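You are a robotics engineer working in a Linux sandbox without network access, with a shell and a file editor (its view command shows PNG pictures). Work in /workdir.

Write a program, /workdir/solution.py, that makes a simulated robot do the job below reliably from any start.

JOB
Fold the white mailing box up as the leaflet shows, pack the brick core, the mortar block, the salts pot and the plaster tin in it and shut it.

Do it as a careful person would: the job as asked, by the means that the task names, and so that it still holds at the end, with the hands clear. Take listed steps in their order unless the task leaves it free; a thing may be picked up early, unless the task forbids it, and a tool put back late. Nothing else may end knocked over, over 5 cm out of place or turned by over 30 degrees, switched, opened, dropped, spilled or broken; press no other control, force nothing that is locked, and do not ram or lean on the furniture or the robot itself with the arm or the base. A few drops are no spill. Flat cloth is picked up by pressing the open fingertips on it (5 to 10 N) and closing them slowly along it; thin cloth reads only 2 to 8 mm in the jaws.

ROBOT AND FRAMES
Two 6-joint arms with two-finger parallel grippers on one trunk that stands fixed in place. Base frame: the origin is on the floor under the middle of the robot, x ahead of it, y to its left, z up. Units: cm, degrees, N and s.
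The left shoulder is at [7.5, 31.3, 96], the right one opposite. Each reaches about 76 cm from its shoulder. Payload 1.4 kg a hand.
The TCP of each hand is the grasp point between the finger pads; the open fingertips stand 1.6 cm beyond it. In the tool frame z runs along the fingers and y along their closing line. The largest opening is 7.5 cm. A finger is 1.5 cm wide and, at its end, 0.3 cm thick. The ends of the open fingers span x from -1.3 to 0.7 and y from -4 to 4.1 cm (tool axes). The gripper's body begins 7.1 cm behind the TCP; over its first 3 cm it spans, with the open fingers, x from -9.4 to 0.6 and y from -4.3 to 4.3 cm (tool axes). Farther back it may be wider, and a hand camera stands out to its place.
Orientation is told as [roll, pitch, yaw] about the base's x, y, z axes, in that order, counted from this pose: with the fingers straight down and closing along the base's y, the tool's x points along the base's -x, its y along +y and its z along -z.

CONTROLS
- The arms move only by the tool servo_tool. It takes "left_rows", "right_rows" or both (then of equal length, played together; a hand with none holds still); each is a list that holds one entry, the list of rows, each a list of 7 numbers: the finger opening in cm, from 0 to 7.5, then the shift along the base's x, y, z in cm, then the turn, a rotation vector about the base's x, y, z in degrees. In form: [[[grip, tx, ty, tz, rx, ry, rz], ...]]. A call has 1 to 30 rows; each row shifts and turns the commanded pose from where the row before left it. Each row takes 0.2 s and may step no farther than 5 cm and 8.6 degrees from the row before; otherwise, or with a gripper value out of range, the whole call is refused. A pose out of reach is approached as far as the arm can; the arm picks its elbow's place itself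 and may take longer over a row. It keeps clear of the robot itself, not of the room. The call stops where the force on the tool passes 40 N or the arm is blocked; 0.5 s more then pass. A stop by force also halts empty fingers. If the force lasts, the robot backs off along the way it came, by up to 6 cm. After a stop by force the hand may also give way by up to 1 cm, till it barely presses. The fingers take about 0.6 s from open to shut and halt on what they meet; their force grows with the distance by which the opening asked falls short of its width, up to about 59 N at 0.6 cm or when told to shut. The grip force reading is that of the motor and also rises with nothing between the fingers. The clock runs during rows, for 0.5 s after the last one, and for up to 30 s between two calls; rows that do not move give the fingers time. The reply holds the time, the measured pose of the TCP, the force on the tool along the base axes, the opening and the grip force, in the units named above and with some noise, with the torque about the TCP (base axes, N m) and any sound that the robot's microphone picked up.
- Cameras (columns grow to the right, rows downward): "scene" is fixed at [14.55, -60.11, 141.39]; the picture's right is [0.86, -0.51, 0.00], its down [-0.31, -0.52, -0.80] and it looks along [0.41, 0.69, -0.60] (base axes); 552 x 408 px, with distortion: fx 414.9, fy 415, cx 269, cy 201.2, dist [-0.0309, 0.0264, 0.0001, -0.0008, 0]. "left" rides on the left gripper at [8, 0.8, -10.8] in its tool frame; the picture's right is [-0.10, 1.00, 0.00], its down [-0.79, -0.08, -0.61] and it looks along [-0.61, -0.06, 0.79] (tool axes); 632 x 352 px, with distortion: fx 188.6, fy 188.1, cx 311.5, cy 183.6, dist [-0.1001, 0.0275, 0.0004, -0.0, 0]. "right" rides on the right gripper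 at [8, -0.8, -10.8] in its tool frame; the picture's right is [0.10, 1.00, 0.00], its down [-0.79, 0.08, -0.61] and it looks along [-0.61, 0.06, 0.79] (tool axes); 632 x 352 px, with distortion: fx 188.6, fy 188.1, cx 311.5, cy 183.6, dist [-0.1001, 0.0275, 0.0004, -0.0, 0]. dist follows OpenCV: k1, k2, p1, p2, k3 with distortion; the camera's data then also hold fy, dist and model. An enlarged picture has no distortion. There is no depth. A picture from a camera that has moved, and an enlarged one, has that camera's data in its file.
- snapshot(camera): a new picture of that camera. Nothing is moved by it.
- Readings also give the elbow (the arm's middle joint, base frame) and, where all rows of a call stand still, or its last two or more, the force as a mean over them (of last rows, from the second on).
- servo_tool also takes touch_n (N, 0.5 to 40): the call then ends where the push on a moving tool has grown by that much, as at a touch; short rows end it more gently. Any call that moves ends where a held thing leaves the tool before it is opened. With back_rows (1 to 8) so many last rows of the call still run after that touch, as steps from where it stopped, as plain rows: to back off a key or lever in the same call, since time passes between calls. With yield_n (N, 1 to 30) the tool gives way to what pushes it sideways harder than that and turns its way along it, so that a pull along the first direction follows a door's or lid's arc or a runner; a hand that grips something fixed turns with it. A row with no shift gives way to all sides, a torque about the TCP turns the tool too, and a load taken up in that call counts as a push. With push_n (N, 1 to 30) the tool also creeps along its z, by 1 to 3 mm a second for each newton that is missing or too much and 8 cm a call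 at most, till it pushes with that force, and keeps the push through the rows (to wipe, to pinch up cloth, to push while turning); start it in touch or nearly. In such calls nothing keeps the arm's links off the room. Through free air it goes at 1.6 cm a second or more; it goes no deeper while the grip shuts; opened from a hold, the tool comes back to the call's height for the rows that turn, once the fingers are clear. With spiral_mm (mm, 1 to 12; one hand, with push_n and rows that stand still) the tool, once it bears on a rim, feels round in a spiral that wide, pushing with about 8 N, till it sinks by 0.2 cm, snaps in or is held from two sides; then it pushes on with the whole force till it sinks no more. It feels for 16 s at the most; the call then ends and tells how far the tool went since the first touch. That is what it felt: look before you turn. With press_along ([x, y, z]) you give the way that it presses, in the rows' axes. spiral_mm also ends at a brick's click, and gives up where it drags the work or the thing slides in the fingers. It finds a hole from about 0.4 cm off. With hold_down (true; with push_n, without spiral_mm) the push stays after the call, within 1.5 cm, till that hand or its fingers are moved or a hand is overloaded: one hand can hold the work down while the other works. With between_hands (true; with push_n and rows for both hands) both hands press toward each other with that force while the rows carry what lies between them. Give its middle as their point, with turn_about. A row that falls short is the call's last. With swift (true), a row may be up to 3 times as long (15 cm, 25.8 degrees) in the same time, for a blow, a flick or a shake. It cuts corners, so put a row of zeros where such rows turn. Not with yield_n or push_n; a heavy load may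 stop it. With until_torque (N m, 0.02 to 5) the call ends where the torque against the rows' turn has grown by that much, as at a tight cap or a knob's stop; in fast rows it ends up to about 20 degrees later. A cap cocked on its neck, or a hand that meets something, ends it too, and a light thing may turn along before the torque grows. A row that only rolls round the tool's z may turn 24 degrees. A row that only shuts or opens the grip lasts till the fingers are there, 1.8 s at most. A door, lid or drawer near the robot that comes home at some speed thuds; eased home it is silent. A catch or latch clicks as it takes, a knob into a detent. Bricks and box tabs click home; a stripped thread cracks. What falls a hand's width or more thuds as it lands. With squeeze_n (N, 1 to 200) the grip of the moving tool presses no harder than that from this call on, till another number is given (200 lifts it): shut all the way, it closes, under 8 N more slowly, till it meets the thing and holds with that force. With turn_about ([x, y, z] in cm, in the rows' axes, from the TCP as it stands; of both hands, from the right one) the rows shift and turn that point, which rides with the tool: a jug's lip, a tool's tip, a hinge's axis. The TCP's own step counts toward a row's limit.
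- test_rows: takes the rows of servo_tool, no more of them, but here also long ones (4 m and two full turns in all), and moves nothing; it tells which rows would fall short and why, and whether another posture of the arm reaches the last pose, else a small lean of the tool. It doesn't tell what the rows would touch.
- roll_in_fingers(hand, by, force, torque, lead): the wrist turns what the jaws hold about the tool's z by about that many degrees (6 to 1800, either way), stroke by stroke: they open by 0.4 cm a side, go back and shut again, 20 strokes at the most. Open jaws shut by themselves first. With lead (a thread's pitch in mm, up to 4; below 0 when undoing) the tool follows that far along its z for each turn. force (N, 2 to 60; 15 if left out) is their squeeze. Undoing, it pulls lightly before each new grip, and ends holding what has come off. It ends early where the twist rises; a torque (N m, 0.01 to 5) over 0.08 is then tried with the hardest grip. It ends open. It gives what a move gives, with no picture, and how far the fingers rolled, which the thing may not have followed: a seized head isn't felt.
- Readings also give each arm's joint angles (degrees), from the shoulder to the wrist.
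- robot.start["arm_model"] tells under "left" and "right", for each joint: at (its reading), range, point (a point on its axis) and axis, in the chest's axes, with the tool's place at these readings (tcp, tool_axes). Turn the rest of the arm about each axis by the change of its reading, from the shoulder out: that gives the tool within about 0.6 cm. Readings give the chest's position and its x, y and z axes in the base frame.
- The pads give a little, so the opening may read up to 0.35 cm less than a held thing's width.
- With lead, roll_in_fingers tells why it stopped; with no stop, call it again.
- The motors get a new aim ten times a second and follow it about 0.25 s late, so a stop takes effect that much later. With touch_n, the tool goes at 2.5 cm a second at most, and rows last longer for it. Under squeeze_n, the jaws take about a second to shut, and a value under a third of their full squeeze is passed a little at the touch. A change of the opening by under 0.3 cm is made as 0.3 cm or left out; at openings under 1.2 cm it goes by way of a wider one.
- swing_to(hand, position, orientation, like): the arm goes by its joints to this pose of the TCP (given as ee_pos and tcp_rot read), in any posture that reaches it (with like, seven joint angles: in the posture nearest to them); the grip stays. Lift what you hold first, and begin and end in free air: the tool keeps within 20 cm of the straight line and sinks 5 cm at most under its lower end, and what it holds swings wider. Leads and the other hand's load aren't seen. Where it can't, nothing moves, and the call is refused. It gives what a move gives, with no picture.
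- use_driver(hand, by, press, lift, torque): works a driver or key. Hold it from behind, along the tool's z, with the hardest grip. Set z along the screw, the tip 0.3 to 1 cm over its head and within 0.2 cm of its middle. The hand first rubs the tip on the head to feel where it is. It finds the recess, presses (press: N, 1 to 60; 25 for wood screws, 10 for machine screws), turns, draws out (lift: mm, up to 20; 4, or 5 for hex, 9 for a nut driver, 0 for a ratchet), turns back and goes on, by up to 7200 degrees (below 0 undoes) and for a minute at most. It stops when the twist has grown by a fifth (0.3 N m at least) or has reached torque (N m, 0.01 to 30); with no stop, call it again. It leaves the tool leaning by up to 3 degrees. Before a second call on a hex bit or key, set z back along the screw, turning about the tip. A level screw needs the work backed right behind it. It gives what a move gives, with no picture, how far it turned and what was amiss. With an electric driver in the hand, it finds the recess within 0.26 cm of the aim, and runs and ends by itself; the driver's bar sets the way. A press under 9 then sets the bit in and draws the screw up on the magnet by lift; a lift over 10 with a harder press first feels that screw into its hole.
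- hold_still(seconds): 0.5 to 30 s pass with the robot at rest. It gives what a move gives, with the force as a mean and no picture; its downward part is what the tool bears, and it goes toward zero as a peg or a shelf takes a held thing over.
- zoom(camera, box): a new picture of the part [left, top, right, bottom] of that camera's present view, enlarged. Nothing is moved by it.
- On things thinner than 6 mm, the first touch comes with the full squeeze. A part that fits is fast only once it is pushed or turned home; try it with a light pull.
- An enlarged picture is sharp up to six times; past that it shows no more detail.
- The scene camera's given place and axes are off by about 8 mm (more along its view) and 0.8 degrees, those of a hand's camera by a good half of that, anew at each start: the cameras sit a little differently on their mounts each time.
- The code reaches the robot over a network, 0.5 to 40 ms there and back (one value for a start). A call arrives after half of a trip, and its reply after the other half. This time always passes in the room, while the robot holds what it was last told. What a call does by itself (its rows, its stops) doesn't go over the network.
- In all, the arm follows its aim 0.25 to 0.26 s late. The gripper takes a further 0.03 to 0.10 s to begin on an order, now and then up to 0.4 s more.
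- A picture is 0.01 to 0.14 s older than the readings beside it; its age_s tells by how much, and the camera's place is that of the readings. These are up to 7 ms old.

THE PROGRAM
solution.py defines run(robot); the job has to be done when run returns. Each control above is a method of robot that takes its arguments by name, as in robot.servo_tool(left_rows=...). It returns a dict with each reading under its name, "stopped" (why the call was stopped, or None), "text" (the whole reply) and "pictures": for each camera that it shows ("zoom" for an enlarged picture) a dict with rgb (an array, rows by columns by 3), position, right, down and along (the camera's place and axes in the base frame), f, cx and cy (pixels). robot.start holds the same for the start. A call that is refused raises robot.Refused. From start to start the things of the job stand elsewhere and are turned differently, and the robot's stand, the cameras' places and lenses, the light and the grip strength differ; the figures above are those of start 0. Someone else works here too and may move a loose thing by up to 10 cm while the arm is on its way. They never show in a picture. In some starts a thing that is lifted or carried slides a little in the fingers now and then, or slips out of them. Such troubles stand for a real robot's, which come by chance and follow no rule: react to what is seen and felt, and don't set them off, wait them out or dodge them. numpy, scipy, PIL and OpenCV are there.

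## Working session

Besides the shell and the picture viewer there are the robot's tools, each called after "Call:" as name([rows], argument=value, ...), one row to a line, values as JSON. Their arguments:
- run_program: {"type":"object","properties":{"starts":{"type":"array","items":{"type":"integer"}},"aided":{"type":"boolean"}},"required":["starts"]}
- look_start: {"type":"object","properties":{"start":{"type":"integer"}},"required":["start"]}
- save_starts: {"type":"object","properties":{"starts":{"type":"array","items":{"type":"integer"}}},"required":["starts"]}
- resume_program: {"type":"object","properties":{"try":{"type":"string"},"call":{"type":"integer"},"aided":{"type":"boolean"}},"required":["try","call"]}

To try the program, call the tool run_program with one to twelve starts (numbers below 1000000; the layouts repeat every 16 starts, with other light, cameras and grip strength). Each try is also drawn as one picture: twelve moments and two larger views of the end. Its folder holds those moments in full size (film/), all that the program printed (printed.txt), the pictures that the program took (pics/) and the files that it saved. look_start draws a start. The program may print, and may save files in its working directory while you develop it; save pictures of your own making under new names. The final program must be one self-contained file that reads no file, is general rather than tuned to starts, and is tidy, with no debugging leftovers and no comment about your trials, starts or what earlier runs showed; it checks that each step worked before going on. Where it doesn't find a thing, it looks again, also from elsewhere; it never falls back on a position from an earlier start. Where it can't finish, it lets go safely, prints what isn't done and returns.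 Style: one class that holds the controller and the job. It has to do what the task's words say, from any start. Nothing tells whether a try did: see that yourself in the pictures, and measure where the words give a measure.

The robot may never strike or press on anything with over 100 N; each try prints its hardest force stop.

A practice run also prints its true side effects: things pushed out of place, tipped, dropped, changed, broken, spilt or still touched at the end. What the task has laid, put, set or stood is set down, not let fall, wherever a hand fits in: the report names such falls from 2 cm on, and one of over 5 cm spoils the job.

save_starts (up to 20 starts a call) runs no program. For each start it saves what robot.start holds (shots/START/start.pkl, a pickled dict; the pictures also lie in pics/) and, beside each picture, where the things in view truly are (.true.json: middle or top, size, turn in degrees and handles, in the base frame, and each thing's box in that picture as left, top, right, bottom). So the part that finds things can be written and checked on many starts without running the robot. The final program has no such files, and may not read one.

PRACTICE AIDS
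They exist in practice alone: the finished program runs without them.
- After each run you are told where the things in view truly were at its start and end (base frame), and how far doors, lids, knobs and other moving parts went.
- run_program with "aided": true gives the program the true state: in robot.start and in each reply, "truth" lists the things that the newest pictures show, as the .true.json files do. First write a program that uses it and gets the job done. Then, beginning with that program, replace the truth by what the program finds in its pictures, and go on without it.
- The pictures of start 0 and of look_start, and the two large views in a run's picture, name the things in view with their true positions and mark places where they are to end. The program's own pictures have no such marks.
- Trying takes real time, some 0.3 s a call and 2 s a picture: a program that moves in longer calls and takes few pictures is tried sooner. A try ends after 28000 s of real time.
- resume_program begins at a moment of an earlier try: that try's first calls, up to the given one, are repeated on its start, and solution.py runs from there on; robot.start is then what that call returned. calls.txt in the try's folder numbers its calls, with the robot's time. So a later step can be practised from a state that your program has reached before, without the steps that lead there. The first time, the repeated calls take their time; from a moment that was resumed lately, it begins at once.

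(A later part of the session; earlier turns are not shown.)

```bash
cd /workdir && wc -l src/*.py && cat mk.sh && ls && cat src/a_head.py
```

```text
  346 src/a_head.py
  391 src/b_ctrl.py
  149 src/c_see.py
  369 src/d_ways.py
  403 src/e_job.py
  133 src/z_dev.py
 1791 total
#!/bin/bash
# usage: mk.sh 'python dict for CONFIG'
cd /workdir; cat src/a_head.py src/b_ctrl.py src/c_see.py src/d_ways.py src/e_job.py > main.py
cat main.py src/z_dev.py > solution.py; echo "CONFIG = ${1:-{\}}" >> solution.py
python3 -m py_compile solution.py
__pycache__
ed.py
exp.py
fake.py
fc2.py
fc3.py
fitcam.py
fitcol.py
fitkin.py
fo.py
fr.py
gapchk.py
kin.py
lay.py
main.py
mk.sh
mont.py
off.py
old_closing.txt
old_d_job.txt
old_stroking.txt
ov.py
pics
plan.py
recs.py
rollsum.py
runs
sec.py
shots
solution.py
src
src_059
start0
study.py
summ.sh
t1.py
t_fit.py
vis.py
wr.py
x_pry.py
"""Folds the white mailing box, packs the four samples in it and shuts it.

One model holds the flat-pack box (a tree of hinged panels) and the errors of
both arms and all cameras. It is fitted to the card's outline in the pictures
after every step. Each step is a family of hand paths, from which a search
picks the one that keeps farthest from all limits and obstacles.

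Units are cm, degrees and N. On the flat card, u runs across the side walls
and v towards the lid.
"""
import re
from collections import namedtuple

import cv2
import numpy as np
from scipy.ndimage import map_coordinates
from scipy.spatial.transform import Rotation

HANDS = ("left", "right")
OTHER = {"left": "right", "right": "left"}
X, Y, UP = np.eye(3)
NONE = np.zeros(3)
TABLE = 74.0


# ---------------------------------------------------------------- geometry

def vec(*parts):
    return np.stack(np.broadcast_arrays(*parts), -1).astype(float)


def times(amount, direction):
    return np.asarray(amount, float)[..., None] * direction


def dot(a, b):
    return np.einsum("...i,...i->...", a, b)


def length(v):
    return np.sqrt(dot(v, v))


def unit(v):
    return v / (length(v)[..., None] + 1e-12)


def sin(angle):
    return np.sin(np.radians(angle))


def cos(angle):
    return np.cos(np.radians(angle))


def atan(y, x):
    return np.degrees(np.arctan2(y, x))


def turn(axis, angle=1.0):
    """Rotation matrices for the rotation vectors axis * angle."""
    w = np.radians(times(angle, np.asarray(axis, float)))
    return Rotation.from_rotvec(w.reshape(-1, 3)).as_matrix().reshape(w.shape + (3,))


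def rotvec(R):
    w = Rotation.from_matrix(R.reshape(-1, 3, 3)).as_rotvec()
    return np.degrees(w).reshape(R.shape[:-1])


def apply(R, v):
    return np.einsum("...ij,...j->...i", R, v)


def inverse(R):
    return np.swapaxes(R, -1, -2)


def axes(x, y, z):
    return np.stack(np.broadcast_arrays(x, y, z), -1)


# ---------------------------------------------------------------- the arms

DOWN = np.diag([-1.0, 1.0, -1.0])
MOUNT = {"left": np.array([6.0, 30.0, 96.0]), "right": np.array([6.0, -30.0, 96.0])}
SHOULDER, UPPER, FORE, CRANK, WRIST, HAND, OFFSET = 2.0, 26.4, 25.23, 13.77, 7.37, 16.65, 4.4
LOWEST = np.array([-148.0, -88.0, 27.0, -88.0, -88.0, -118.0])
HIGHEST = np.array([148.0, 118.0, 175.0, 88.0, 88.0, 118.0])
SERVO_GIVE = np.degrees(0.01 / np.array([80, 80, 80, 10, 10, 10]))  # degrees per N cm
LINK_GIVE = np.array([0, 0.0007, 0.0014, 0.004, 0.0055, 0])
FRICTION = np.array([0.3, 0.78, 0.55, 0.45, 0.5, 0.4])  # how far a joint trails its aim
TIP = 1.6
OPEN = 7.5


def arm_links(hand, q):
    """Origins and axes of upper arm, forearm, wrist and tool, and the joints' points and axes."""
    swing, lift, elbow, pitch, yaw, roll = np.moveaxis(q, -1, 0)
    out = vec(cos(swing), sin(swing), 0)
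    side = np.cross(UP, out)
    upper, fore, wrist, across = (
        times(sin(a), out) + times(cos(a), UP)
        for a in (lift, lift + elbow - CRANK, lift + elbow + pitch, lift + elbow + pitch - 90))
    at_shoulder = MOUNT[hand] + SHOULDER * out
    at_elbow = at_shoulder + UPPER * upper
    at_wrist = at_elbow + FORE * fore
    at_hand = at_wrist + WRIST * wrist
    z = times(cos(yaw), wrist) + times(sin(yaw), side)
    x = times(-cos(roll), across) + times(sin(roll), np.cross(across, z))
    origins = np.stack([at_shoulder, at_elbow, at_wrist, at_hand + HAND * z + OFFSET * x], -2)
    frames = [axes(a, side, np.cross(a, side)) for a in (upper, fore, wrist)]
    frames = np.stack(frames + [axes(x, np.cross(z, x), z)], -3)
    points = np.stack([MOUNT[hand] + 0 * out, at_shoulder, at_elbow, at_wrist, at_hand, at_hand], -2)
    return origins, frames, points, np.stack([UP + 0 * out, side, side, side, across, z], -2)


def tool_pose(hand, q):
    origins, frames = arm_links(hand, q)[:2]
    return origins[..., 3, :], frames[..., 3, :, :]


def arm_joints(hand, p, R):
    """Joint angles for a tool pose. Beyond reach, the elbow angle runs past straight."""
    x, z = R[..., 0], R[..., 2]
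    at_hand = p - HAND * z - OFFSET * x - MOUNT[hand]
    swing = atan(at_hand[..., 1], at_hand[..., 0])
    out = vec(cos(swing), sin(swing), 0)
    lean = atan(dot(z, out), -z[..., 2])
    yaw = np.degrees(np.arcsin(np.clip(dot(z, np.cross(UP, out)), -1, 1)))
    across = times(cos(lean), out) + times(sin(lean), UP)
    roll = atan(dot(x, np.cross(across, z)), -dot(x, across))
    ahead = dot(at_hand, out) - SHOULDER - WRIST * sin(lean)
    above = at_hand[..., 2] + WRIST * cos(lean)
    span = np.hypot(ahead, above)
    bend = np.degrees(np.arccos(np.clip((span ** 2 - UPPER ** 2 - FORE ** 2) / (2 * UPPER * FORE), -1, 1)))
    lift = atan(ahead, above) - atan(FORE * sin(bend), UPPER + FORE * cos(bend))
    elbow = bend + CRANK - 3 * np.maximum(span - UPPER - FORE, 0)
    return vec(swing, lift, elbow, 180 - lean - lift - elbow, yaw, roll)


def joint_load(hand, q, force):
    """Joint torques with which the fingertips push with this force."""
    origins, frames, points, hinges = arm_links(hand, q)
    tip = origins[..., 3, :] + TIP * frames[..., 3, :, 2]
    return dot(np.cross(hinges, tip[..., None, :] - points), force[..., None, :])


def own_weight(hand, q):
    """Torques that the arm's weight puts on its joints 2 to 5, in about N m."""
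    origins, _, points, hinges = arm_links(hand, q)
    ends = np.concatenate([points[..., 1:5, :], origins[..., 3:, :]], -2)
    centres = (ends[..., :-1, :] + ends[..., 1:, :]) / 2
    masses = np.triu(np.tile([0.14, 0.1, 0.08, 0.07], (4, 1)))
    levers = masses @ centres - masses.sum(1)[:, None] * points[..., 1:5, :]
    return dot(np.cross(levers, -UP), hinges[..., 1:5, :])


def trunk_room(points):
    """How far points are from the robot's platform and trunk."""
    x, y, z = np.moveaxis(points, -1, 0)
    beyond = np.array([[x - 16.1, np.maximum(z - 88, 79.5 - z)], [x - 9, np.abs(y) - 9]])
    return (np.hypot(*np.maximum(beyond, 0).swapaxes(0, 1)) + np.minimum(beyond.max(1), 0)).min(0)


def arm_balls():
    """Balls that fill the arm: link, x, y, z, radius and the way that they move as the jaws open."""
    rods = [(0, (6, 0, 0), (26, 0, 0), 4.6, 4), (1, (1, 0, 6), (26, 0, -1), 3.7, 7),
            (2, (1.7, 0, -2.3), (7.2, 0, 6.6), 3.5, 3), (2, (0, -1.8, 0.4), (0, 1.8, 0.4), 3.4, 2),
            (3, (-4.4, 0, -17), (-4.4, 0, -11), 3.0, 3), (3, (4, 0, -11.5), (9.3, 0, -11.9), 1.9, 3)]
    rods += [(3, (x, -4.8, -8.2), (x, 4.8, -8.2), 1.5, 5) for x in (-8.2, -4.4, -0.6)]
    balls = [(link, *at, r, 0) for link, a, b, r, n in rods for at in np.linspace(a, b, n)]
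    slices = [(-5.8, -8.4, 1.2, 4), (-4, -5.4, 0.9, 4), (-2.6, -4.0, 0.62, 4), (-1.4, -3.0, 0.42, 4),
              (-0.3, -2.1, 0.28, 3), (0.6, -1.35, 0.2, 3), (1.45, -0.5, 0.15, 2)]
    balls += [(3, x, jaw * r, z, r, jaw) for z, heel, r, n in slices
              for x in np.linspace(0.65 - r, heel, n) for jaw in (1, -1)]
    return np.array(balls)


BALLS = arm_balls()
LINK, RADIUS = BALLS[:, 0].astype(int), BALLS[:, 4]
FROM_TIP = np.where(LINK == 3, np.minimum(TIP - BALLS[:, 3], 14), 14)
CAMERA_BALLS = (LINK == 3) & (BALLS[:, 1] > 3)
BULK = (RADIUS > 0.8) | (FROM_TIP < 0.5)

# A pose of one hand, the force that it is to push with, its speed in cm a
# row, the state of the box with the panels that the fingers may touch, a
# direction in which it doesn't matter where the fingertips come to lie, and
# whether the pose stays where it is if the box is moved.
Way = namedtuple("Way", "p R gap force step box touch loose fixed", defaults=(0.0, NONE, 3.0, None, (), NONE, False))
MOST_LAG = 9.3  # a hand that trails its command by more counts as blocked
FIRM = 32.0  # a force reading that keeps well under the one at which the robot stops


# ---------------------------------------------------------------- the box

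HALF = 0.14  # of the card's thickness
Panel = namedtuple("Panel", "parent hinge outward outline")


def box_panels():
    def whole(half):
        return half + [(-u, v) for u, v in half[::-1]]

    panels = {
        "base": Panel(None, (0, 0), (0, 1), whole([(10.15, -7.67), (10.15, 7.67)])),
        "front": Panel("base", (0, -7.67), (0, -1), whole([(10.25, -13.15), (10.25, -7.67)])),
        "top": Panel("front", (0, -13.15), (0, -1), whole([(9.83, -13.78), (9.85, -13.15)])),
        "inner": Panel("top", (0, -13.78), (0, -1), whole(
            [(3.85, -19.1), (4.1, -19.4), (7.1, -19.4), (7.35, -19.1), (9.55, -19.1), (9.83, -13.78)])),
        "back": Panel("base", (0, 7.67), (0, 1), whole([(10.15, 7.67), (10.15, 13.17)])),
        "lid": Panel("back", (0, 13.17), (0, 1), whole([(9.77, 13.17), (9.77, 27.46)])),
        "flap": Panel("lid", (0, 27.46), (0, 1), whole([(9.2, 27.46), (8.05, 32.25)])),
    }
    for tag, s in (("+", 1), ("-", -1)):
        wall = [(10.15, -7.4), (15.62, -7.4), (15.62, 7.3), (10.15, 7.3)]
        ear = [(10.5, 7.3), (15.41, 7.3), (15.41, 11.3), (14.42, 13.3), (10.5, 13.3)]
        wing = [(9.77, 13.8), (10.6, 14), (11.5, 14.55), (12.5, 15.65), (13.5, 17.15),
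                (14.35, 18.95), (14.35, 25.05), (9.77, 26.85)]
        panels["side" + tag] = Panel("base", (10.15 * s, 0), (s, 0), [(u * s, v) for u, v in wall])
        panels["wing" + tag] = Panel("lid", (9.77 * s, 22), (s, 0), [(u * s, v) for u, v in wing])
        for end, t in (("front", -1), ("back", 1)):
            panels[end + " ear" + tag] = Panel("side" + tag, (12.95 * s, 7.3 * t), (0, t),
                                               [(u * s, v * t) for u, v in ear])
    return panels


PANELS = box_panels()
NAMES = list(PANELS)
CARD = range(len(NAMES))
# The state of the box: x, y, z, two small tilts, its heading and then each crease's angle.
CREASE = {name: 6 + k for k, name in enumerate(NAMES)}


def box_frames(box):
    """Axes and origin of each panel: they map a point of the flat card into the room."""
    placed = {None: (turn(UP, box[5]) @ turn([box[3], box[4], 0]), box[:3])}
    for name, panel in PANELS.items():
        R, origin = placed[panel.parent]
        hinge = np.array([*panel.hinge, 0])
        fold = turn(np.cross([*panel.outward, 0], UP), box[CREASE[name]])
        placed[name] = R @ fold, origin + R @ (hinge - fold @ hinge)
    return np.array([placed[n][0] for n in NAMES]), np.array([placed[n][1] for n in NAMES])


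def card_tables():
    """Points along all panel edges, a map of the flat card, and which crease moves which panel."""
    points, outward, owner = [], [], []
    chart = np.full((600, 400), -1, np.int16)
    for k in CARD:
        corners = np.array(PANELS[NAMES[k]].outline)
        cv2.fillPoly(chart, [np.int32(np.round((corners + (20, 24)) * 10))], k)
        for a, b in zip(corners, np.roll(corners, -1, 0)):
            normal = unit(np.cross([*(b - a), 0], UP))
            normal *= np.sign(normal[:2] @ (a + b - 2 * corners.mean(0)))
            count = int(length(b - a) / 0.45)
            for i in range(count):
                points.append([*(a + (b - a) * (i + 0.5) / count), 0])
                outward.append(normal)
                owner.append(k)
    moves = np.eye(len(NAMES), dtype=bool)
    for k, name in enumerate(NAMES):
        if PANELS[name].parent:
            moves[k] |= moves[NAMES.index(PANELS[name].parent)]
    return np.array(points), np.array(outward), np.array(owner), chart, moves


EDGE_POINTS, EDGE_OUTWARD, EDGE_OWNER, CHART, MOVES = card_tables()
BOUNDS = {k: (np.array([*np.min(PANELS[NAMES[k]].outline, 0), -HALF]),
              np.array([*np.max(PANELS[NAMES[k]].outline, 0), HALF])) for k in CARD}

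# The samples' widths and heights, and places for them on the box's floor.
SIZES = {"brick core": (4.4, 2.9), "mortar block": (4.0, 2.8), "salts pot": (4.4, 3.0), "plaster tin": (5.2, 2.6)}
SPOTS = np.array([(-5.8, 3.0), (-2.2, -1.8), (2.2, 3.0), (5.8, -1.8)])

# The estimated state. Of an arm: joint offsets, its mount, the sag of its links, its camera's mount.
ARM = {"left": slice(0, 22), "right": slice(22, 44)}
SCENE, BOX = slice(44, 50), slice(50, 56 + len(NAMES))
ARM_MEAN = [0] * 10 + [-0.6, 0] + [0.06, 0.2, 0.6, 0.9] + [0] * 6
ARM_SPREAD = [2.5] * 6 + [0.5] * 6 + [0.15, 0.25, 0.6, 0.6] + [0.35] * 3 + [0.5] * 3


# ---------------------------------------------------------------- cameras

CELL = 0.5
FLOOR_PLAN = vec(*np.mgrid[10:95:CELL, -70:70:CELL], TABLE)  # the part of the table that is searched


def project(picture, position, R, points):
    """Pixels of points for a camera at this pose. Points far off its axis get a pixel outside."""
    local = (points - position) @ R
    ahead = local[..., 2] > 0.42 * length(local)
    depth = np.where(ahead, local[..., 2], 1e3)
    x, y = local[..., 0] / depth, local[..., 1] / depth
    k1, k2, p1, p2, k3 = picture.get("dist", np.zeros(5))
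    r2 = x * x + y * y
    scale = 1 + r2 * (k1 + r2 * (k2 + r2 * k3))
    column = picture["cx"] + picture["f"] * (x * scale + 2 * p1 * x * y + p2 * (r2 + 2 * x * x))
    row = picture["cy"] + picture.get("fy", picture["f"]) * (y * scale + p1 * (r2 + 2 * y * y) + 2 * p2 * x * y)
    return np.where(ahead[..., None], vec(column, row), -1e4)


def sample(image, pixels):
    return map_coordinates(image, [pixels[..., 1], pixels[..., 0]], order=1, cval=np.nan)


def stated_pose(picture):
    R = axes(picture["right"], picture["down"], picture["along"])
    return np.asarray(picture["position"], float), Rotation.from_matrix(R).as_matrix()


def cast(frames, eye, rays):
    """The panel that each ray meets first (-1 for none) and how far away."""
    met, nearest = np.full(rays.shape[:-1], -1), np.full(rays.shape[:-1], np.inf)
    for k in CARD:
        start, along = (eye - frames[1][k]) @ frames[0][k], rays @ frames[0][k]
        far = -start[2] / (along[..., 2] + 1e-12)
        at = np.clip(np.round((start[:2] + times(far, along[..., :2]) + (20, 24)) * 10), 0, (399, 599)).astype(int)
        hit = (CHART[at[..., 1], at[..., 0]] == k) & (far > 0) & (far < nearest)
        met[hit], nearest[hit] = k, far[hit]
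    return met, nearest


def unease(slack):
    """Below 1 while there is room to spare, and rising steeply when there is none."""
    short = np.minimum(slack, 0)
    return np.exp(-np.maximum(slack, 0)) - short + short ** 2 / 2


def slid(box, shift, angle):
    """The rotation and the offset that take points along as the box is shifted and turned on the table."""
    R = turn(UP, angle)
    return R, box[:3] + shift - apply(R, box[:3])


# A way to do a step: its cost, its hands with their families and settings, and how the box is slid first.
Plan = namedtuple("Plan", "cost roles settings slide")


class Setback(Exception):
    """A step went wrong in a way that a new look and a new try may mend."""


class Unfinished(Exception):
    """The job can't be finished."""
```

```bash
cd /workdir && cat src/b_ctrl.py
```

```text
class BoxPacker:
    """Moves the arms, keeps track of the box and does the job."""

    def __init__(self, robot):
        self.robot = robot
        self.reading = robot.start
        self.random = np.random.default_rng(0)
        self.state = np.zeros(BOX.stop)
        self.state[:44] = ARM_MEAN * 2
        self.state[BOX][:3] = 45, 0, TABLE + HALF
        self.spread = np.diag(np.square(ARM_SPREAD * 2 + [0.8] * 6 + [0.01] * (6 + len(NAMES))))
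        self.aim, self.lead, self.now, self.camera_mount = {}, {}, {}, {}
        self.retreat = {hand: [] for hand in HANDS}
        self.held = {hand: None for hand in HANDS}
        self.places, self.headings, self.packed = {}, {}, {}
        self.to_leaflet = np.full(FLOOR_PLAN.shape[:2], 50.0)
        self.nearest, self.load = 0.0, None
        self.clicks = 0
        self.elbow_room, self.tried, self.shunned = 0.0, [], []
        for hand in HANDS:
            p, R = self.read_pose(hand)
            eye, view = stated_pose(robot.start["pictures"][hand])
            self.camera_mount[hand] = R.T @ (eye - p), R.T @ view
            self.take_up(hand, p, R)

    # ------------------------------------------------------------ arm model

    def read_pose(self, hand):
        R = Rotation.from_euler("xyz", self.reading[hand + "_tcp_rot"], degrees=True).as_matrix()
        return np.array(self.reading[hand + "_ee_pos"], float), R @ DOWN

    def read_joints(self, hand):
        return arm_joints(hand, *self.read_pose(hand))

    def joint_error(self, hand, q, errors):
        sag = np.zeros(np.broadcast_shapes(q.shape, errors[..., :6].shape))
        sag[..., 1:5] = errors[..., 12:16] * own_weight(hand, q)
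        return errors[..., :6] + sag

    def true_links(self, hand, q, errors=None):
        """Where the links really are when the joints read q."""
        errors = self.state[ARM[hand]] if errors is None else errors
        origins, frames = arm_links(hand, q + self.joint_error(hand, q, errors))[:2]
        tilt = turn(errors[..., None, 9:12])
        return apply(tilt, origins - MOUNT[hand]) + MOUNT[hand] + errors[..., None, 6:9], tilt @ frames

    def true_pose(self, hand, q=None, errors=None):
        origins, frames = self.true_links(hand, self.read_joints(hand) if q is None else q, errors)
        return origins[..., 3, :], frames[..., 3, :, :]

    def joints_for(self, hand, p, R, force=NONE):
        """The readings at which the tool truly has this pose, and the aim that adds the force."""
        errors = self.state[ARM[hand]]
        untilt = turn(-errors[9:12])
        q = arm_joints(hand, apply(untilt, p - errors[6:9] - MOUNT[hand]) + MOUNT[hand], untilt @ R)
        load = joint_load(hand, q, force)
        q = q - self.joint_error(hand, q - errors[:6], errors) + LINK_GIVE * load
        return q, q + SERVO_GIVE * load

    @staticmethod
    def balls(links, gap, which=slice(None)):
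        origins, frames = links[:2]
        local = BALLS[which, 1:4] + times(times(gap, BALLS[which, 5] / 2), Y)
        return origins[..., LINK[which], :] + apply(frames[..., LINK[which], :, :], local)

    # ------------------------------------------------------------ moving

    def take_up(self, hand, p, R):
        """Start counting from this commanded pose."""
        self.aim[hand] = p, R
        self.lead[hand] = np.zeros(6)
        gap = min(self.reading[hand + "_finger_gap"], OPEN)
        self.now[hand] = Way(*self.true_pose(hand, arm_joints(hand, p, R)), gap)
        self.retreat[hand] = []

    def play_rows(self, aims, **options):
        """Play (joint aim, opening) rows for one or both hands. Tells what went wrong, if anything."""
        rows, poses = {hand: [] for hand in aims}, {hand: [self.aim[hand]] for hand in aims}
        for i in range(max(map(len, aims.values()))):
            steps = {}
            for hand, wanted in aims.items():
                q, gap = wanted[min(i, len(wanted) - 1)]
                (p0, R0), (p1, R1) = poses[hand][-1], tool_pose(hand, q)
                steps[hand] = float(np.clip(gap, 0, OPEN)), p1 - p0, rotvec(R1 @ R0.T)
            parts = int(max(max(length(d) / 4.95, length(w) / 8.55) for _, d, w in steps.values())) + 1
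            for hand, (gap, d, w) in steps.items():
                p, R = poses[hand][-1]
                rows[hand] += [[gap, *(d / parts).tolist(), *(w / parts).tolist()]] * parts
                poses[hand] += [(p + t * d, turn(w, t) @ R) for t in np.arange(1, parts + 1) / parts]
        for first in range(0, len(rows[hand]), 30):
            self.reading = self.robot.servo_tool(
                **{hand + "_rows": [each[first:first + 30]] for hand, each in rows.items()}, **options)
            self.clicks += self.reading["text"].count("click")
            if self.reading["stopped"]:
                self.aim = {hand: self.read_pose(hand) for hand in HANDS}
                return self.reading["stopped"]
            short = re.search(r"\(row (\d+): ([^;)]*)", self.reading["text"])
            last = first + (int(short[1]) if short else 30)
            self.aim.update({hand: each[min(last, len(each) - 1)] for hand, each in poses.items()})
            if short:
                return short[2]
        return None

    def send(self, aims, **options):
        meant = {hand: [(arm_joints(hand, *self.aim[hand]), self.now[hand].gap)] for hand in HANDS}
        trouble = self.play_rows(aims, **options)
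        if trouble and "left the tool" in trouble and not any(self.held.values()):
            trouble = self.play_rows({**meant, **{hand: rows[-1:] for hand, rows in aims.items()}}, **options)
        if trouble:
            self.elbow_room += 0.8 * ("other arm" in trouble)
            self.recover()
            raise Setback(trouble)

    def recover(self):
        """After a stop the commanded poses are in doubt: stop pushing, let go, rise clear and set them anew."""
        self.held = {hand: name if name in SIZES and self.holds(hand) else None for hand, name in self.held.items()}
        gaps = {hand: 0 if self.held[hand] else np.clip(self.reading[hand + "_finger_gap"], 2.5, OPEN) for hand in HANDS}
        self.play_rows({hand: [(self.read_joints(hand), gaps[hand])] * 3 for hand in HANDS})
        for hand in sorted(HANDS, key=lambda hand: -self.read_pose(hand)[0][2]):
            p, R = self.read_pose(hand)
            back = unit(UP - R[:, 2]) * np.clip(TABLE + 16 - p[2], 0, 8)
            self.play_rows({hand: [(arm_joints(hand, p + t * back, R), gaps[hand]) for t in (0.25, 0.5, 0.75, 1)]})
            p, R = self.read_pose(hand)
            try:
                angles = Rotation.from_matrix(R @ DOWN).as_euler("xyz", degrees=True)
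                self.reading = self.robot.swing_to(hand=hand, position=p.tolist(), orientation=angles.tolist(),
                                                   like=list(self.reading[hand + "_joint angles"]))
                self.take_up(hand, p, R)
            except self.robot.Refused:
                self.take_up(hand, *self.aim[hand])
            self.now[hand] = self.now[hand]._replace(gap=gaps[hand])

    def holds(self, hand):
        return self.reading[hand + "_finger_gap"] > 2

    def with_lead(self, hand, q, aim, gaps):
        """Rows whose aims run ahead of the joints by what friction holds them back."""
        rows = []
        for change, target, gap in zip(np.diff(q, axis=0), aim[1:], gaps[1:]):
            self.lead[hand] = np.clip(self.lead[hand] + 3 * change, -FRICTION, FRICTION)
            rows.append((target + self.lead[hand], gap))
        return rows

    def follow(self, paths, **options):
        """Take each hand through its ways on straight lines."""
        aims = {}
        for hand, ways in paths.items():
            dense = [self.now[hand]]
            for b in ways:
                a = dense[-1]
                w = rotvec(b.R @ a.R.T)
                count = int(max(length(b.p - a.p) / b.step, length(w) / min(2.5 * b.step + 1.5, 7),
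                                length(b.force - a.force) / 3, abs(b.gap - a.gap) / (1.2 * b.step))) + 1
                dense += [Way(a.p + t * (b.p - a.p), turn(w, t) @ a.R, a.gap + t * (b.gap - a.gap),
                              a.force + t * (b.force - a.force)) for t in np.arange(1, count + 1) / count]
            p, R, gaps, force = (np.array([way[i] for way in dense]) for i in range(4))
            aims[hand] = self.with_lead(hand, *self.joints_for(hand, p, R, force), gaps)
            self.now[hand] = ways[-1]
        self.send(aims, **options)

    def miss(self, hand):
        """How far the fingertips are from where they were sent."""
        way, q = self.now[hand], self.read_joints(hand)
        p, R = self.true_pose(hand, q - LINK_GIVE * joint_load(hand, q, way.force))
        return p + TIP * R[:, 2] - way.p - TIP * way.R[:, 2]

    def felt(self, hand):
        """The force with which the fingertips push, from how far the joints trail their aims."""
        q = self.read_joints(hand)
        trail = (arm_joints(hand, *self.aim[hand]) - self.lead[hand] - q) / FRICTION
        per_newton = joint_load(hand, q, np.eye(3)) * SERVO_GIVE / FRICTION
        return np.linalg.lstsq(per_newton.T, trail, rcond=None)[0]

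    def bearable(self, hand, way):
        """The way with as much of its force as the hand can give from where it is."""
        shares = np.linspace(1, 0.3, 15)
        aims = self.joints_for(hand, way.p, way.R, times(shares, way.force))[1]
        lag = length(tool_pose(hand, aims)[0] - self.read_pose(hand)[0])
        return way._replace(force=way.force * shares[np.argmin(np.maximum(lag, MOST_LAG))])

    def settle(self, hand, tolerance=0.12):
        """In free air, nudge the joints that friction has left short."""
        way = self.now[hand]
        q = self.joints_for(hand, way.p, way.R)[0]
        for _ in range(4):
            if length(self.miss(hand)) < tolerance:
                return
            reading = self.read_joints(hand)
            error, strain = q - reading, arm_joints(hand, *self.aim[hand]) - reading
            push = np.sign(error) * np.clip(strain * np.sign(error), 0.8 * FRICTION, 1.8 * FRICTION)
            self.lead[hand] = np.where(np.abs(error) > 0.06, push, 0.5 * strain)
            self.send({hand: [(q + self.lead[hand], way.gap)] * 2})

    def travel(self, hand, way):
        """Go to a pose in free air, by the joints and round whatever is in the way."""
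        if not self.held[hand] and self.reading[hand + "_finger_gap"] > self.now[hand].gap + 0.18 and self.reading[hand + "_grip_force"] > 15:
            self.note("snagged", hand, self.reading[hand + "_finger_gap"], self.reading[hand + "_grip_force"])
            self.withdraw(hand)
        start = self.joints_for(hand, self.now[hand].p, self.now[hand].R)[0]
        goal = self.joints_for(hand, way.p, way.R)[0]
        gaps = self.now[hand].gap, way.gap
        t = np.linspace(0, 1, 20)

        def route(bends, t):
            bulges = np.stack([np.sin(np.pi * t) ** 0.8 * (1 - t), np.sin(np.pi * t) ** 0.8 * t], -1)
            return start + times(t, goal - start) + 2 * np.nan_to_num(bulges) @ bends

        def cost(a):
            bends = np.stack(list(a.values()), -1).reshape(-1, 2, 6)
            q = route(bends, t)
            strain, balls = self.strain(hand, q, q, np.interp(t, (0, 1), gaps), [way._replace(box=None, touch=())])
            excess = sum(np.maximum(part - np.interp(t, (0, 0.2, 0.8, 1), (part[0, 0], 0, 0, part[0, -1])), 0)
                         for part in (strain, self.crowding(balls, self.present_balls(OTHER[hand]))))
            return excess.max(1) + 0.002 * length(bends).sum(1)

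        ranges = {(i, j): (-r, r) for i in range(2) for j, r in enumerate((25, 35, 35, 40, 40, 30))}
        best = {name: np.zeros(1) for name in ranges}
        if cost(best)[0] > 0.45:
            shrunk = self.random.normal(size=(150, 12)) * np.linspace(0, 15, 150)[:, None]
            worst, best = self.search(cost, ranges, 150, seeds=shrunk)
            if worst > 1.6:
                raise Setback("no free way for the %s hand" % hand)
        bends = np.reshape(list(best.values()), (2, 6))
        fine = np.linspace(0, 1, 60)
        p, R = tool_pose(hand, route(bends, fine))
        rows = np.maximum(length(np.diff(p, axis=0)) / 4.2, length(rotvec(R[1:] @ inverse(R[:-1]))) / 7.5)
        done = np.append(0, np.cumsum(rows + 1e-6))
        count = int(done[-1]) + 1
        marks = np.append(np.arange(count) / count, 1 - np.array([0.45, 0.15, 0]) / count) * done[-1]
        t = np.interp(marks, done, fine)
        q = route(bends, t)
        self.now[hand] = way
        self.send({hand: self.with_lead(hand, q, q, np.interp(t, (0, 1), gaps))})

    # ------------------------------------------------------------ planning

    @property
    def box(self):
        return self.state[BOX]

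    def folded(self, **angles):
        """The state of the box with some creases at other angles."""
        box = self.box.copy()
        for name, angle in angles.items():
            box[CREASE[name]] = angle
        return box

    def present_balls(self, hand):
        way = self.now[hand]
        q, aim = self.joints_for(hand, way.p, way.R, way.force)
        return np.stack([self.balls(links, way.gap, BULK)
                         for links in (self.true_links(hand, q), arm_links(hand, aim))])[:, None, None]

    def crowding(self, a, b):
        """How close the arms come, truly and as the controller sees them."""
        a, b = a.astype(np.float32), b.astype(np.float32)
        square = dot(a, a)[..., :, None] + dot(b, b)[..., None, :] - 2 * a @ inverse(b)
        radius = RADIUS[BULK].astype(np.float32)
        gap = (np.sqrt(np.abs(square)) - radius - radius[:, None]).min((0, -2, -1)) - self.elbow_room
        return unease((gap - 1.2) / 1.2) + 3 * np.clip(1.6 - gap, 0, 2)

    def samples(self):
        """The middle of each sample whose place is known."""
        inside = {name: self.on_card("base", *spot) + 1.4 * UP for name, spot in self.packed.items()}
        return {**self.places, **inside}

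    def leaflet_room(self, points):
        """How far points are from the leaflet, which leans back from its foot."""
        cells = np.clip((points[..., :2] - FLOOR_PLAN[0, 0, :2]) / CELL, 0, np.subtract(FLOOR_PLAN.shape[:2], 1))
        cells = cells.round().astype(int)
        height = points[..., 2] - TABLE
        return np.maximum(self.to_leaflet[cells[..., 0], cells[..., 1]] + 0.2 * height, height - 30)

    def strain(self, hand, q, aim, gap, ways, slide=None):
        """For each candidate and way, how near the arm comes to its limits and to the things."""
        balls = self.balls(self.true_links(hand, q), gap)
        commanded = arm_links(hand, aim)
        aimed = self.balls(commanded, gap, BULK)
        radius = RADIUS + 2.8 * (FROM_TIP < 1) * (self.held[hand] in SIZES)
        margin, scale = 0.15 + 0.05 * FROM_TIP, 0.25 + 0.05 * FROM_TIP
        z = balls[..., 2]
        play = np.minimum(np.minimum(aim, q) - LOWEST, HIGHEST - np.maximum(aim, q)).min(-1)
        total = unease(play / 4 - 0.3) + 4 * np.clip(1.5 - play, 0, 3)
        total += unease((MOST_LAG - length(commanded[0][..., 3, :] - tool_pose(hand, q)[0])) / 1.5)
        total += unease((trunk_room(aimed) - RADIUS[BULK]).min(-1) / 1.2 - 1)
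        total += unease(((z - TABLE - RADIUS - margin) / scale)[..., FROM_TIP > 1.5].min(-1))
        total += unease(((self.leaflet_room(balls) - radius - margin) / scale).min(-1) - 0.5)
        for name, place in self.samples().items():
            beside = np.maximum(length(balls[..., :2] - place[:2]) - 2.6, 0)
            room = (np.hypot(beside, np.maximum(z - place[2] - 1.5, 0)) - radius - margin) / scale
            total += unease(room.min(-1)) * [name not in way.touch for way in ways]
        near = LINK > 0
        points = balls[..., near, :]
        if slide:
            points = (points - slide[1][:, None, None]) @ slide[0][:, None]
        for i, way in enumerate(ways):
            column = slice(None) if len(ways) == 1 else slice(i, i + 1)
            R, origin = box_frames(self.box if way.box is None else way.box)
            slack = 9.0
            for k in CARD:
                low, high = BOUNDS[k]
                if R[k][2, 2] > 0.995 and origin[k][2] < TABLE + 1:
                    continue
                local = (points[:, column] - origin[k]) @ R[k]
                room = (length(local - np.clip(local, low, high)) - (radius + margin)[near]) / scale[near]
                if NAMES[k] in way.touch:
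                    room = room[..., FROM_TIP[near] > 5 + (NAMES[k] in ("top", "inner", "front"))]
                slack = np.minimum(slack, room.min(-1))
            total[:, column] += unease(slack)
        return total, np.stack([balls[..., BULK, :], aimed])

    def judge(self, hand, ways, count, slide=None):
        p, R, gap, force = (np.stack([np.broadcast_to(way[i], (count,) + shape) for way in ways], 1)
                            for i, shape in enumerate([(3,), (3, 3), (), (3,)]))
        if slide:
            fixed = np.array([[way.fixed] for way in ways])
            turned, offset = np.where(fixed[..., None], np.eye(3), slide[0][:, None]), slide[1][:, None] * ~fixed
            p, R, force = apply(turned, p) + offset, turned @ R, apply(turned, force)
        strain, balls = self.strain(hand, *self.joints_for(hand, p, R, force), gap, ways, slide)
        return strain.max(1), balls

    def card_strain(self, box, slide):
        """How near the card comes to the robot and the leaflet, and how far it would push the loose samples."""
        R, origin = (part[EDGE_OWNER[::4]] for part in box_frames(box))
        points = (apply(R, EDGE_POINTS[::4]) + origin) @ inverse(slide[0]) + slide[1][:, None]
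        total = unease(2 * trunk_room(points).min(-1) - 2) + unease(2 * self.leaflet_room(points).min(-1))
        for place in self.places.values():
            total += 0.5 * unease(length(points - place).min(-1) - 2.6)
        return total

    def search(self, cost, ranges, count, rounds=5, seeds=()):
        """The cheapest setting of some parameters, by sampling ever closer round the best ones."""
        low, high = np.array(list(ranges.values()), float).T
        tried = self.random.uniform(low, high, (count, len(low)))
        tried[:len(seeds)] = np.reshape(seeds, (-1, len(low)))
        costs = cost(dict(zip(ranges, tried.T)))
        for i in range(rounds - 1):
            keep = np.argsort(costs)[:max(4, int(24 * 0.1 ** (i / (rounds - 2))))]
            parents = tried[self.random.choice(keep, count)]
            scatter = (high - low) * 0.16 * 0.27 ** (i / (rounds - 2))
            fresh = np.clip(parents + self.random.normal(size=parents.shape) * scatter, low, high)
            tried = np.vstack([tried[keep], fresh])
            costs = np.append(costs[keep], cost(dict(zip(ranges, fresh.T))))
        return costs.min(), dict(zip(ranges, tried[costs.argmin()]))

    def choose(self, roles, may_slide=False, like=None, count=200):
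        """The best plan for {hand: (build, ranges)}. build(settings) gives the ways and a dislike for them."""
        def own(settings, owner):
            return {name: value for (whose, name), value in settings.items() if whose == owner}

        def cost(settings):
            size = len(next(iter(settings.values())))
            total, balls, boxes, moving, slide = 0, [], [self.box], [], None
            if may_slide:
                a = own(settings, "box")
                shift = vec(a["x"], a["y"], 0)
                slide = slid(self.box, shift, a["turn"])
                total = dot(shift, shift) / 200 + (a["turn"] / 35) ** 2
                total = total + self.card_strain(self.box, slid(self.box, shift / 2, a["turn"] / 2))
            for old in self.shunned:
                if set(old) <= set(ranges):
                    apart = np.mean([((settings[key] - old[key]) / (np.ptp(ranges[key]) + 1e-3)) ** 2 for key in old], 0)
                    total = total + 2 * np.exp(-apart / 0.03)
            for hand, (build, _) in roles.items():
                ways, dislike = build(own(settings, hand))
                if len(ways) > 18:
                    ways = ways[:4] + [ways[i] for i in np.linspace(5, len(ways) - 3, 13).round().astype(int)] + ways[-1:]
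                still = len(ways) < 5 and len(balls) > 0
                swept = [ways[-1]._replace(box=box) for box in moving[2:-2:2]] if still else []
                strain, filled = self.judge(hand, ways + swept, size, slide)
                total = total + strain + dislike
                balls.append(filled[:, :, :len(ways)])
                moving = [way.box for way in ways if way.box is not None]
                boxes += moving[::-3]
            if len(balls) == 2:
                worker, helper = balls
                if not still:
                    total = total + self.crowding(worker, helper).max(1)
                else:
                    total = total + np.maximum(self.crowding(worker, helper[:, :, -1:]).max(1),
                                               self.crowding(worker[:, :, -1:], helper).max(1))
            return total + np.max([self.card_strain(box, slide or slid(box, NONE, [0])) for box in boxes], 0)

        ranges = {(hand, name): span for hand, (_, spans) in roles.items() for name, span in spans.items()}
        if may_slide:
            ranges.update({("box", "x"): (max(self.nearest - self.box[0], -12), 12), ("box", "y"): (-14, 14),
                           ("box", "turn"): (-40, 40)})
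        seeds = [[like.settings.get(hand, {}).get(name, 0) for hand, name in ranges]] if like else ()
        worst, best = self.search(cost, ranges, count, 9 if may_slide else 5, seeds)
        return Plan(worst, roles, {hand: own(best, hand) for hand in roles}, own(best, "box"))
```

```bash
cd /workdir && cat src/c_see.py
```

```text
    # ------------------------------------------------------------ seeing

    def photograph(self, camera, close=False):
        """A new picture with the arms' readings at that time. A close one of the scene shows only the box."""
        if close and camera == "scene":
            whole = dict(self.robot.start["pictures"]["scene"], camera=camera)
            R, origin = (part[EDGE_OWNER] for part in box_frames(self.box))
            points = (apply(R, EDGE_POINTS[:]) + origin)[::4, None] + 4 * np.vstack([np.eye(3), -np.eye(3)])
            pixels = project(whole, *self.camera_pose(whole), points).reshape(-1, 2)
            corners = np.clip([pixels.min(0), pixels.max(0)], 0, whole["rgb"].shape[1::-1])
            picture = self.robot.zoom(camera=camera, box=corners.astype(int).ravel().tolist())["pictures"]["zoom"]
        else:
            picture = self.robot.snapshot(camera=camera)["pictures"][camera]
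        picture = dict(picture, camera=camera, joints={hand: self.read_joints(hand) for hand in HANDS},
                       gaps={hand: self.reading[hand + "_finger_gap"] for hand in HANDS}, shake=0.3)
        if camera in HANDS:
            (eye, view), (at, axis) = stated_pose(picture), self.camera_mount[camera]
            R = view @ axis.T
            q = arm_joints(camera, eye - R @ at, R)
            picture["joints"][camera] = q - LINK_GIVE * joint_load(camera, q, self.now[camera].force)
            picture["shake"] = 1 + length(self.now[camera].force) / 5
        return self.develop(picture)

    def develop(self, picture):
        white = cv2.GaussianBlur(np.log(picture["rgb"].min(2).astype(np.float32) + 20), (0, 0), 0.8)
        return dict(picture, white=white)

    def camera_pose(self, picture, state=None):
        state = self.state if state is None else state
        camera = picture["camera"]
        if camera == "scene":
            eye, view = stated_pose(picture)
            return eye + state[..., SCENE][..., :3], turn(state[..., SCENE][..., 3:]) @ view
        errors = state[..., ARM[camera]]
        p, R = self.true_pose(camera, picture["joints"][camera], errors)
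        at, axis = self.camera_mount[camera]
        return p + apply(R, at + errors[..., 16:19]), R @ turn(errors[..., 19:22]) @ axis

    def behind_arms(self, picture, eye, rays):
        """Which rays pass through or close by an arm."""
        hidden = np.zeros(rays.shape[:-1], bool)
        for hand in HANDS:
            balls = self.balls(self.true_links(hand, picture["joints"][hand]), picture["gaps"][hand]) - eye
            own = hand == picture["camera"]
            shown = (LINK == 3) & ~CAMERA_BALLS & (FROM_TIP < 12) if own else LINK >= 0
            radius = RADIUS[shown] + (0.7 if own else 1.0 + 0.06 * FROM_TIP[shown])
            along = np.maximum(rays @ balls[shown].T, 0)
            hidden |= (dot(balls[shown], balls[shown]) - along ** 2 < radius ** 2).any(-1)
        return hidden

    def silhouette(self, picture, eye, view, frames):
        """Points of the box's outline that the picture shows, their outward directions, panels and cm a pixel."""
        R = frames[0][EDGE_OWNER]
        points = apply(R, EDGE_POINTS) + frames[1][EDGE_OWNER]
        outward, normal = apply(R, EDGE_OUTWARD), R[:, :, 2]
        away = unit(np.cross(np.cross(outward, normal), points - eye))
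        away *= np.sign(dot(away, outward))[:, None]
        points = points + times(HALF * np.tanh(5 * dot(away, normal)), normal)
        pixels = project(picture, eye, view, points)
        size = 0.05 / (length(project(picture, eye, view, points + 0.05 * away) - pixels) + 1e-9)
        height, width = picture["white"].shape
        keep = (pixels > 4).all(1) & (pixels < (width - 5, height - 5)).all(1) & (size < 1)
        points, away, owner, size = points[keep], away[keep], EDGE_OWNER[keep], size[keep]
        keep = ~self.behind_arms(picture, eye, unit(points - eye))
        for offset, on_card in ((2 * size + 0.2, False), (-1.5 * size - 0.15, True)):
            keep &= (cast(frames, eye, unit(points + times(offset, away) - eye))[0] >= 0) == on_card
        return points[keep], away[keep], owner[keep], size[keep]

    def edge_rows(self, picture, state, jolt, spread, shrink):
        """Find the outline near where the state puts it: offsets, their slopes in the state, reach, panels."""
        steps = np.vstack([state, state + 1e-3 * np.eye(len(state))[:BOX.start]])
        eyes, views = self.camera_pose(picture, steps)
        spins = np.vstack([np.radians(rotvec(views[1:] @ views[0].T)) / 1e-3, np.zeros((3, 3)), np.radians(np.eye(3))])
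        shifts = np.vstack([(eyes[1:] - eyes[0]) / 1e-3, np.eye(3), np.zeros((3, 3))])
        eye, view = eyes[0] + jolt[:3], turn(jolt[3:]) @ views[0]
        frames = box_frames(state[BOX])
        points, away, owner, size = self.silhouette(picture, eye, view, frames)
        by_camera = -(away @ shifts.T + np.cross(points - eye, away) @ spins.T)
        hinges = apply(frames[0], np.array([[*p.hinge, 0] for p in PANELS.values()])) + frames[1]
        folds = apply(frames[0], np.cross([[*p.outward, 0] for p in PANELS.values()], UP))
        whole = turn(UP, state[BOX][5])
        by_pose = np.radians(np.cross(points - state[BOX][:3], away) @ whole)
        by_crease = np.radians(dot(np.cross(folds, points[:, None] - hinges), away[:, None])) * MOVES[owner]
        slopes = np.hstack([by_camera[:, :-6], away, by_pose, by_crease, by_camera[:, -6:]])
        doubt = np.sqrt(dot(slopes[:, :-6] @ spread, slopes[:, :-6])) / size
        reach = np.maximum(np.minimum(2.5 * doubt, 36) * shrink, 3)
        marks = np.linspace(-1, 1, 49) * reach[:, None]
        lines = points[:, None] + times(marks * size[:, None], away[:, None])
        half = times(np.maximum(0.7, reach / 20) * size, away)[:, None]
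        drop = np.nan_to_num(sample(picture["white"], project(picture, eye, view, lines - half))
                             - sample(picture["white"], project(picture, eye, view, lines + half)))
        drop[self.behind_arms(picture, eye, unit(lines[:, ::4] - eye)).repeat(4, 1)[:, :49]] = 0
        best = (drop * np.exp(-0.5 * np.linspace(-1, 1, 49) ** 2)).argmax(1)
        rows = np.arange(len(best))
        found = (drop[rows, best] > 0.08) & (best > 0) & (best < 48)
        return marks[rows, best] * size, slopes, reach, size, found, owner

    def fit(self, pictures):
        """Refine the whole state on the card's outline. Gives, by panel, how much was in view and how much matched."""
        count = len(self.state)
        size_all = count + 6 * len(pictures)
        prior = np.zeros((size_all, size_all))
        prior[:count, :count] = np.linalg.inv(self.spread)
        jolts = np.concatenate([p["shake"] * np.array([0.07] * 3 + [0.15] * 3) for p in pictures])
        prior[count:, count:] = np.diag(jolts ** -2.0)
        change = np.zeros(size_all)
        for shrink in (1, 1, 0.7, 0.5, 0.35, 0.25, 0.15, 0.1, 0, 0):
            parts = []
            for i, picture in enumerate(pictures):
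                own = slice(count + 6 * i, count + 6 * i + 6)
                offset, slopes, *rest = self.edge_rows(picture, self.state + change[:count], change[own],
                                                       self.spread, shrink)
                wide = np.zeros((len(offset), size_all))
                wide[:, :count], wide[:, own] = slopes[:, :count], slopes[:, count:]
                parts.append((offset, wide, *rest))
            offset, slopes, reach, size, found, owner = (np.concatenate(part) for part in zip(*parts))
            noise = np.hypot(reach * size / 5, 0.05)
            step = np.zeros(size_all)
            for _ in range(5):
                weight = found / (1 + ((offset - slopes @ step) / noise) ** 2) / (2.5 * noise) ** 2
                known = prior + slopes.T @ (slopes * weight[:, None])
                step = np.linalg.solve(known, slopes.T @ (weight * offset) - prior @ change)
            change += step
        matched = found & (np.abs(offset - slopes @ step) < 1.2 * size + 0.1)
        tally = np.array([np.bincount(owner, weights, len(NAMES)) for weights in (None, matched)], float)
        return self.state + change[:count], np.linalg.inv(known)[:count, :count], tally

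    def doubt(self, shift=0.0, heading=0.0, **creases):
        """Admit that the box may have slid, turned or folded."""
        for index, amount in [(0, shift), (1, shift), (5, heading)] + [(CREASE[n], a) for n, a in creases.items()]:
            self.spread[BOX.start + index, BOX.start + index] += amount ** 2

    def expect(self, index, value, doubt):
        """Set one value of the box's state anew, given by its index or its crease's name."""
        i = BOX.start + CREASE.get(index, index)
        self.state[i] = value
        self.spread[i, :] = self.spread[:, i] = 0
        self.spread[i, i] = doubt ** 2

    def look(self, cameras=("scene",) + HANDS):
        self.state, self.spread, tally = self.fit([self.photograph(camera, True) for camera in cameras])
        return tally

    def check(self, **angles):
        for name, angle in angles.items():
            self.expect(name, angle, 8)
        self.doubt(0.5, 2)
        self.look()
```

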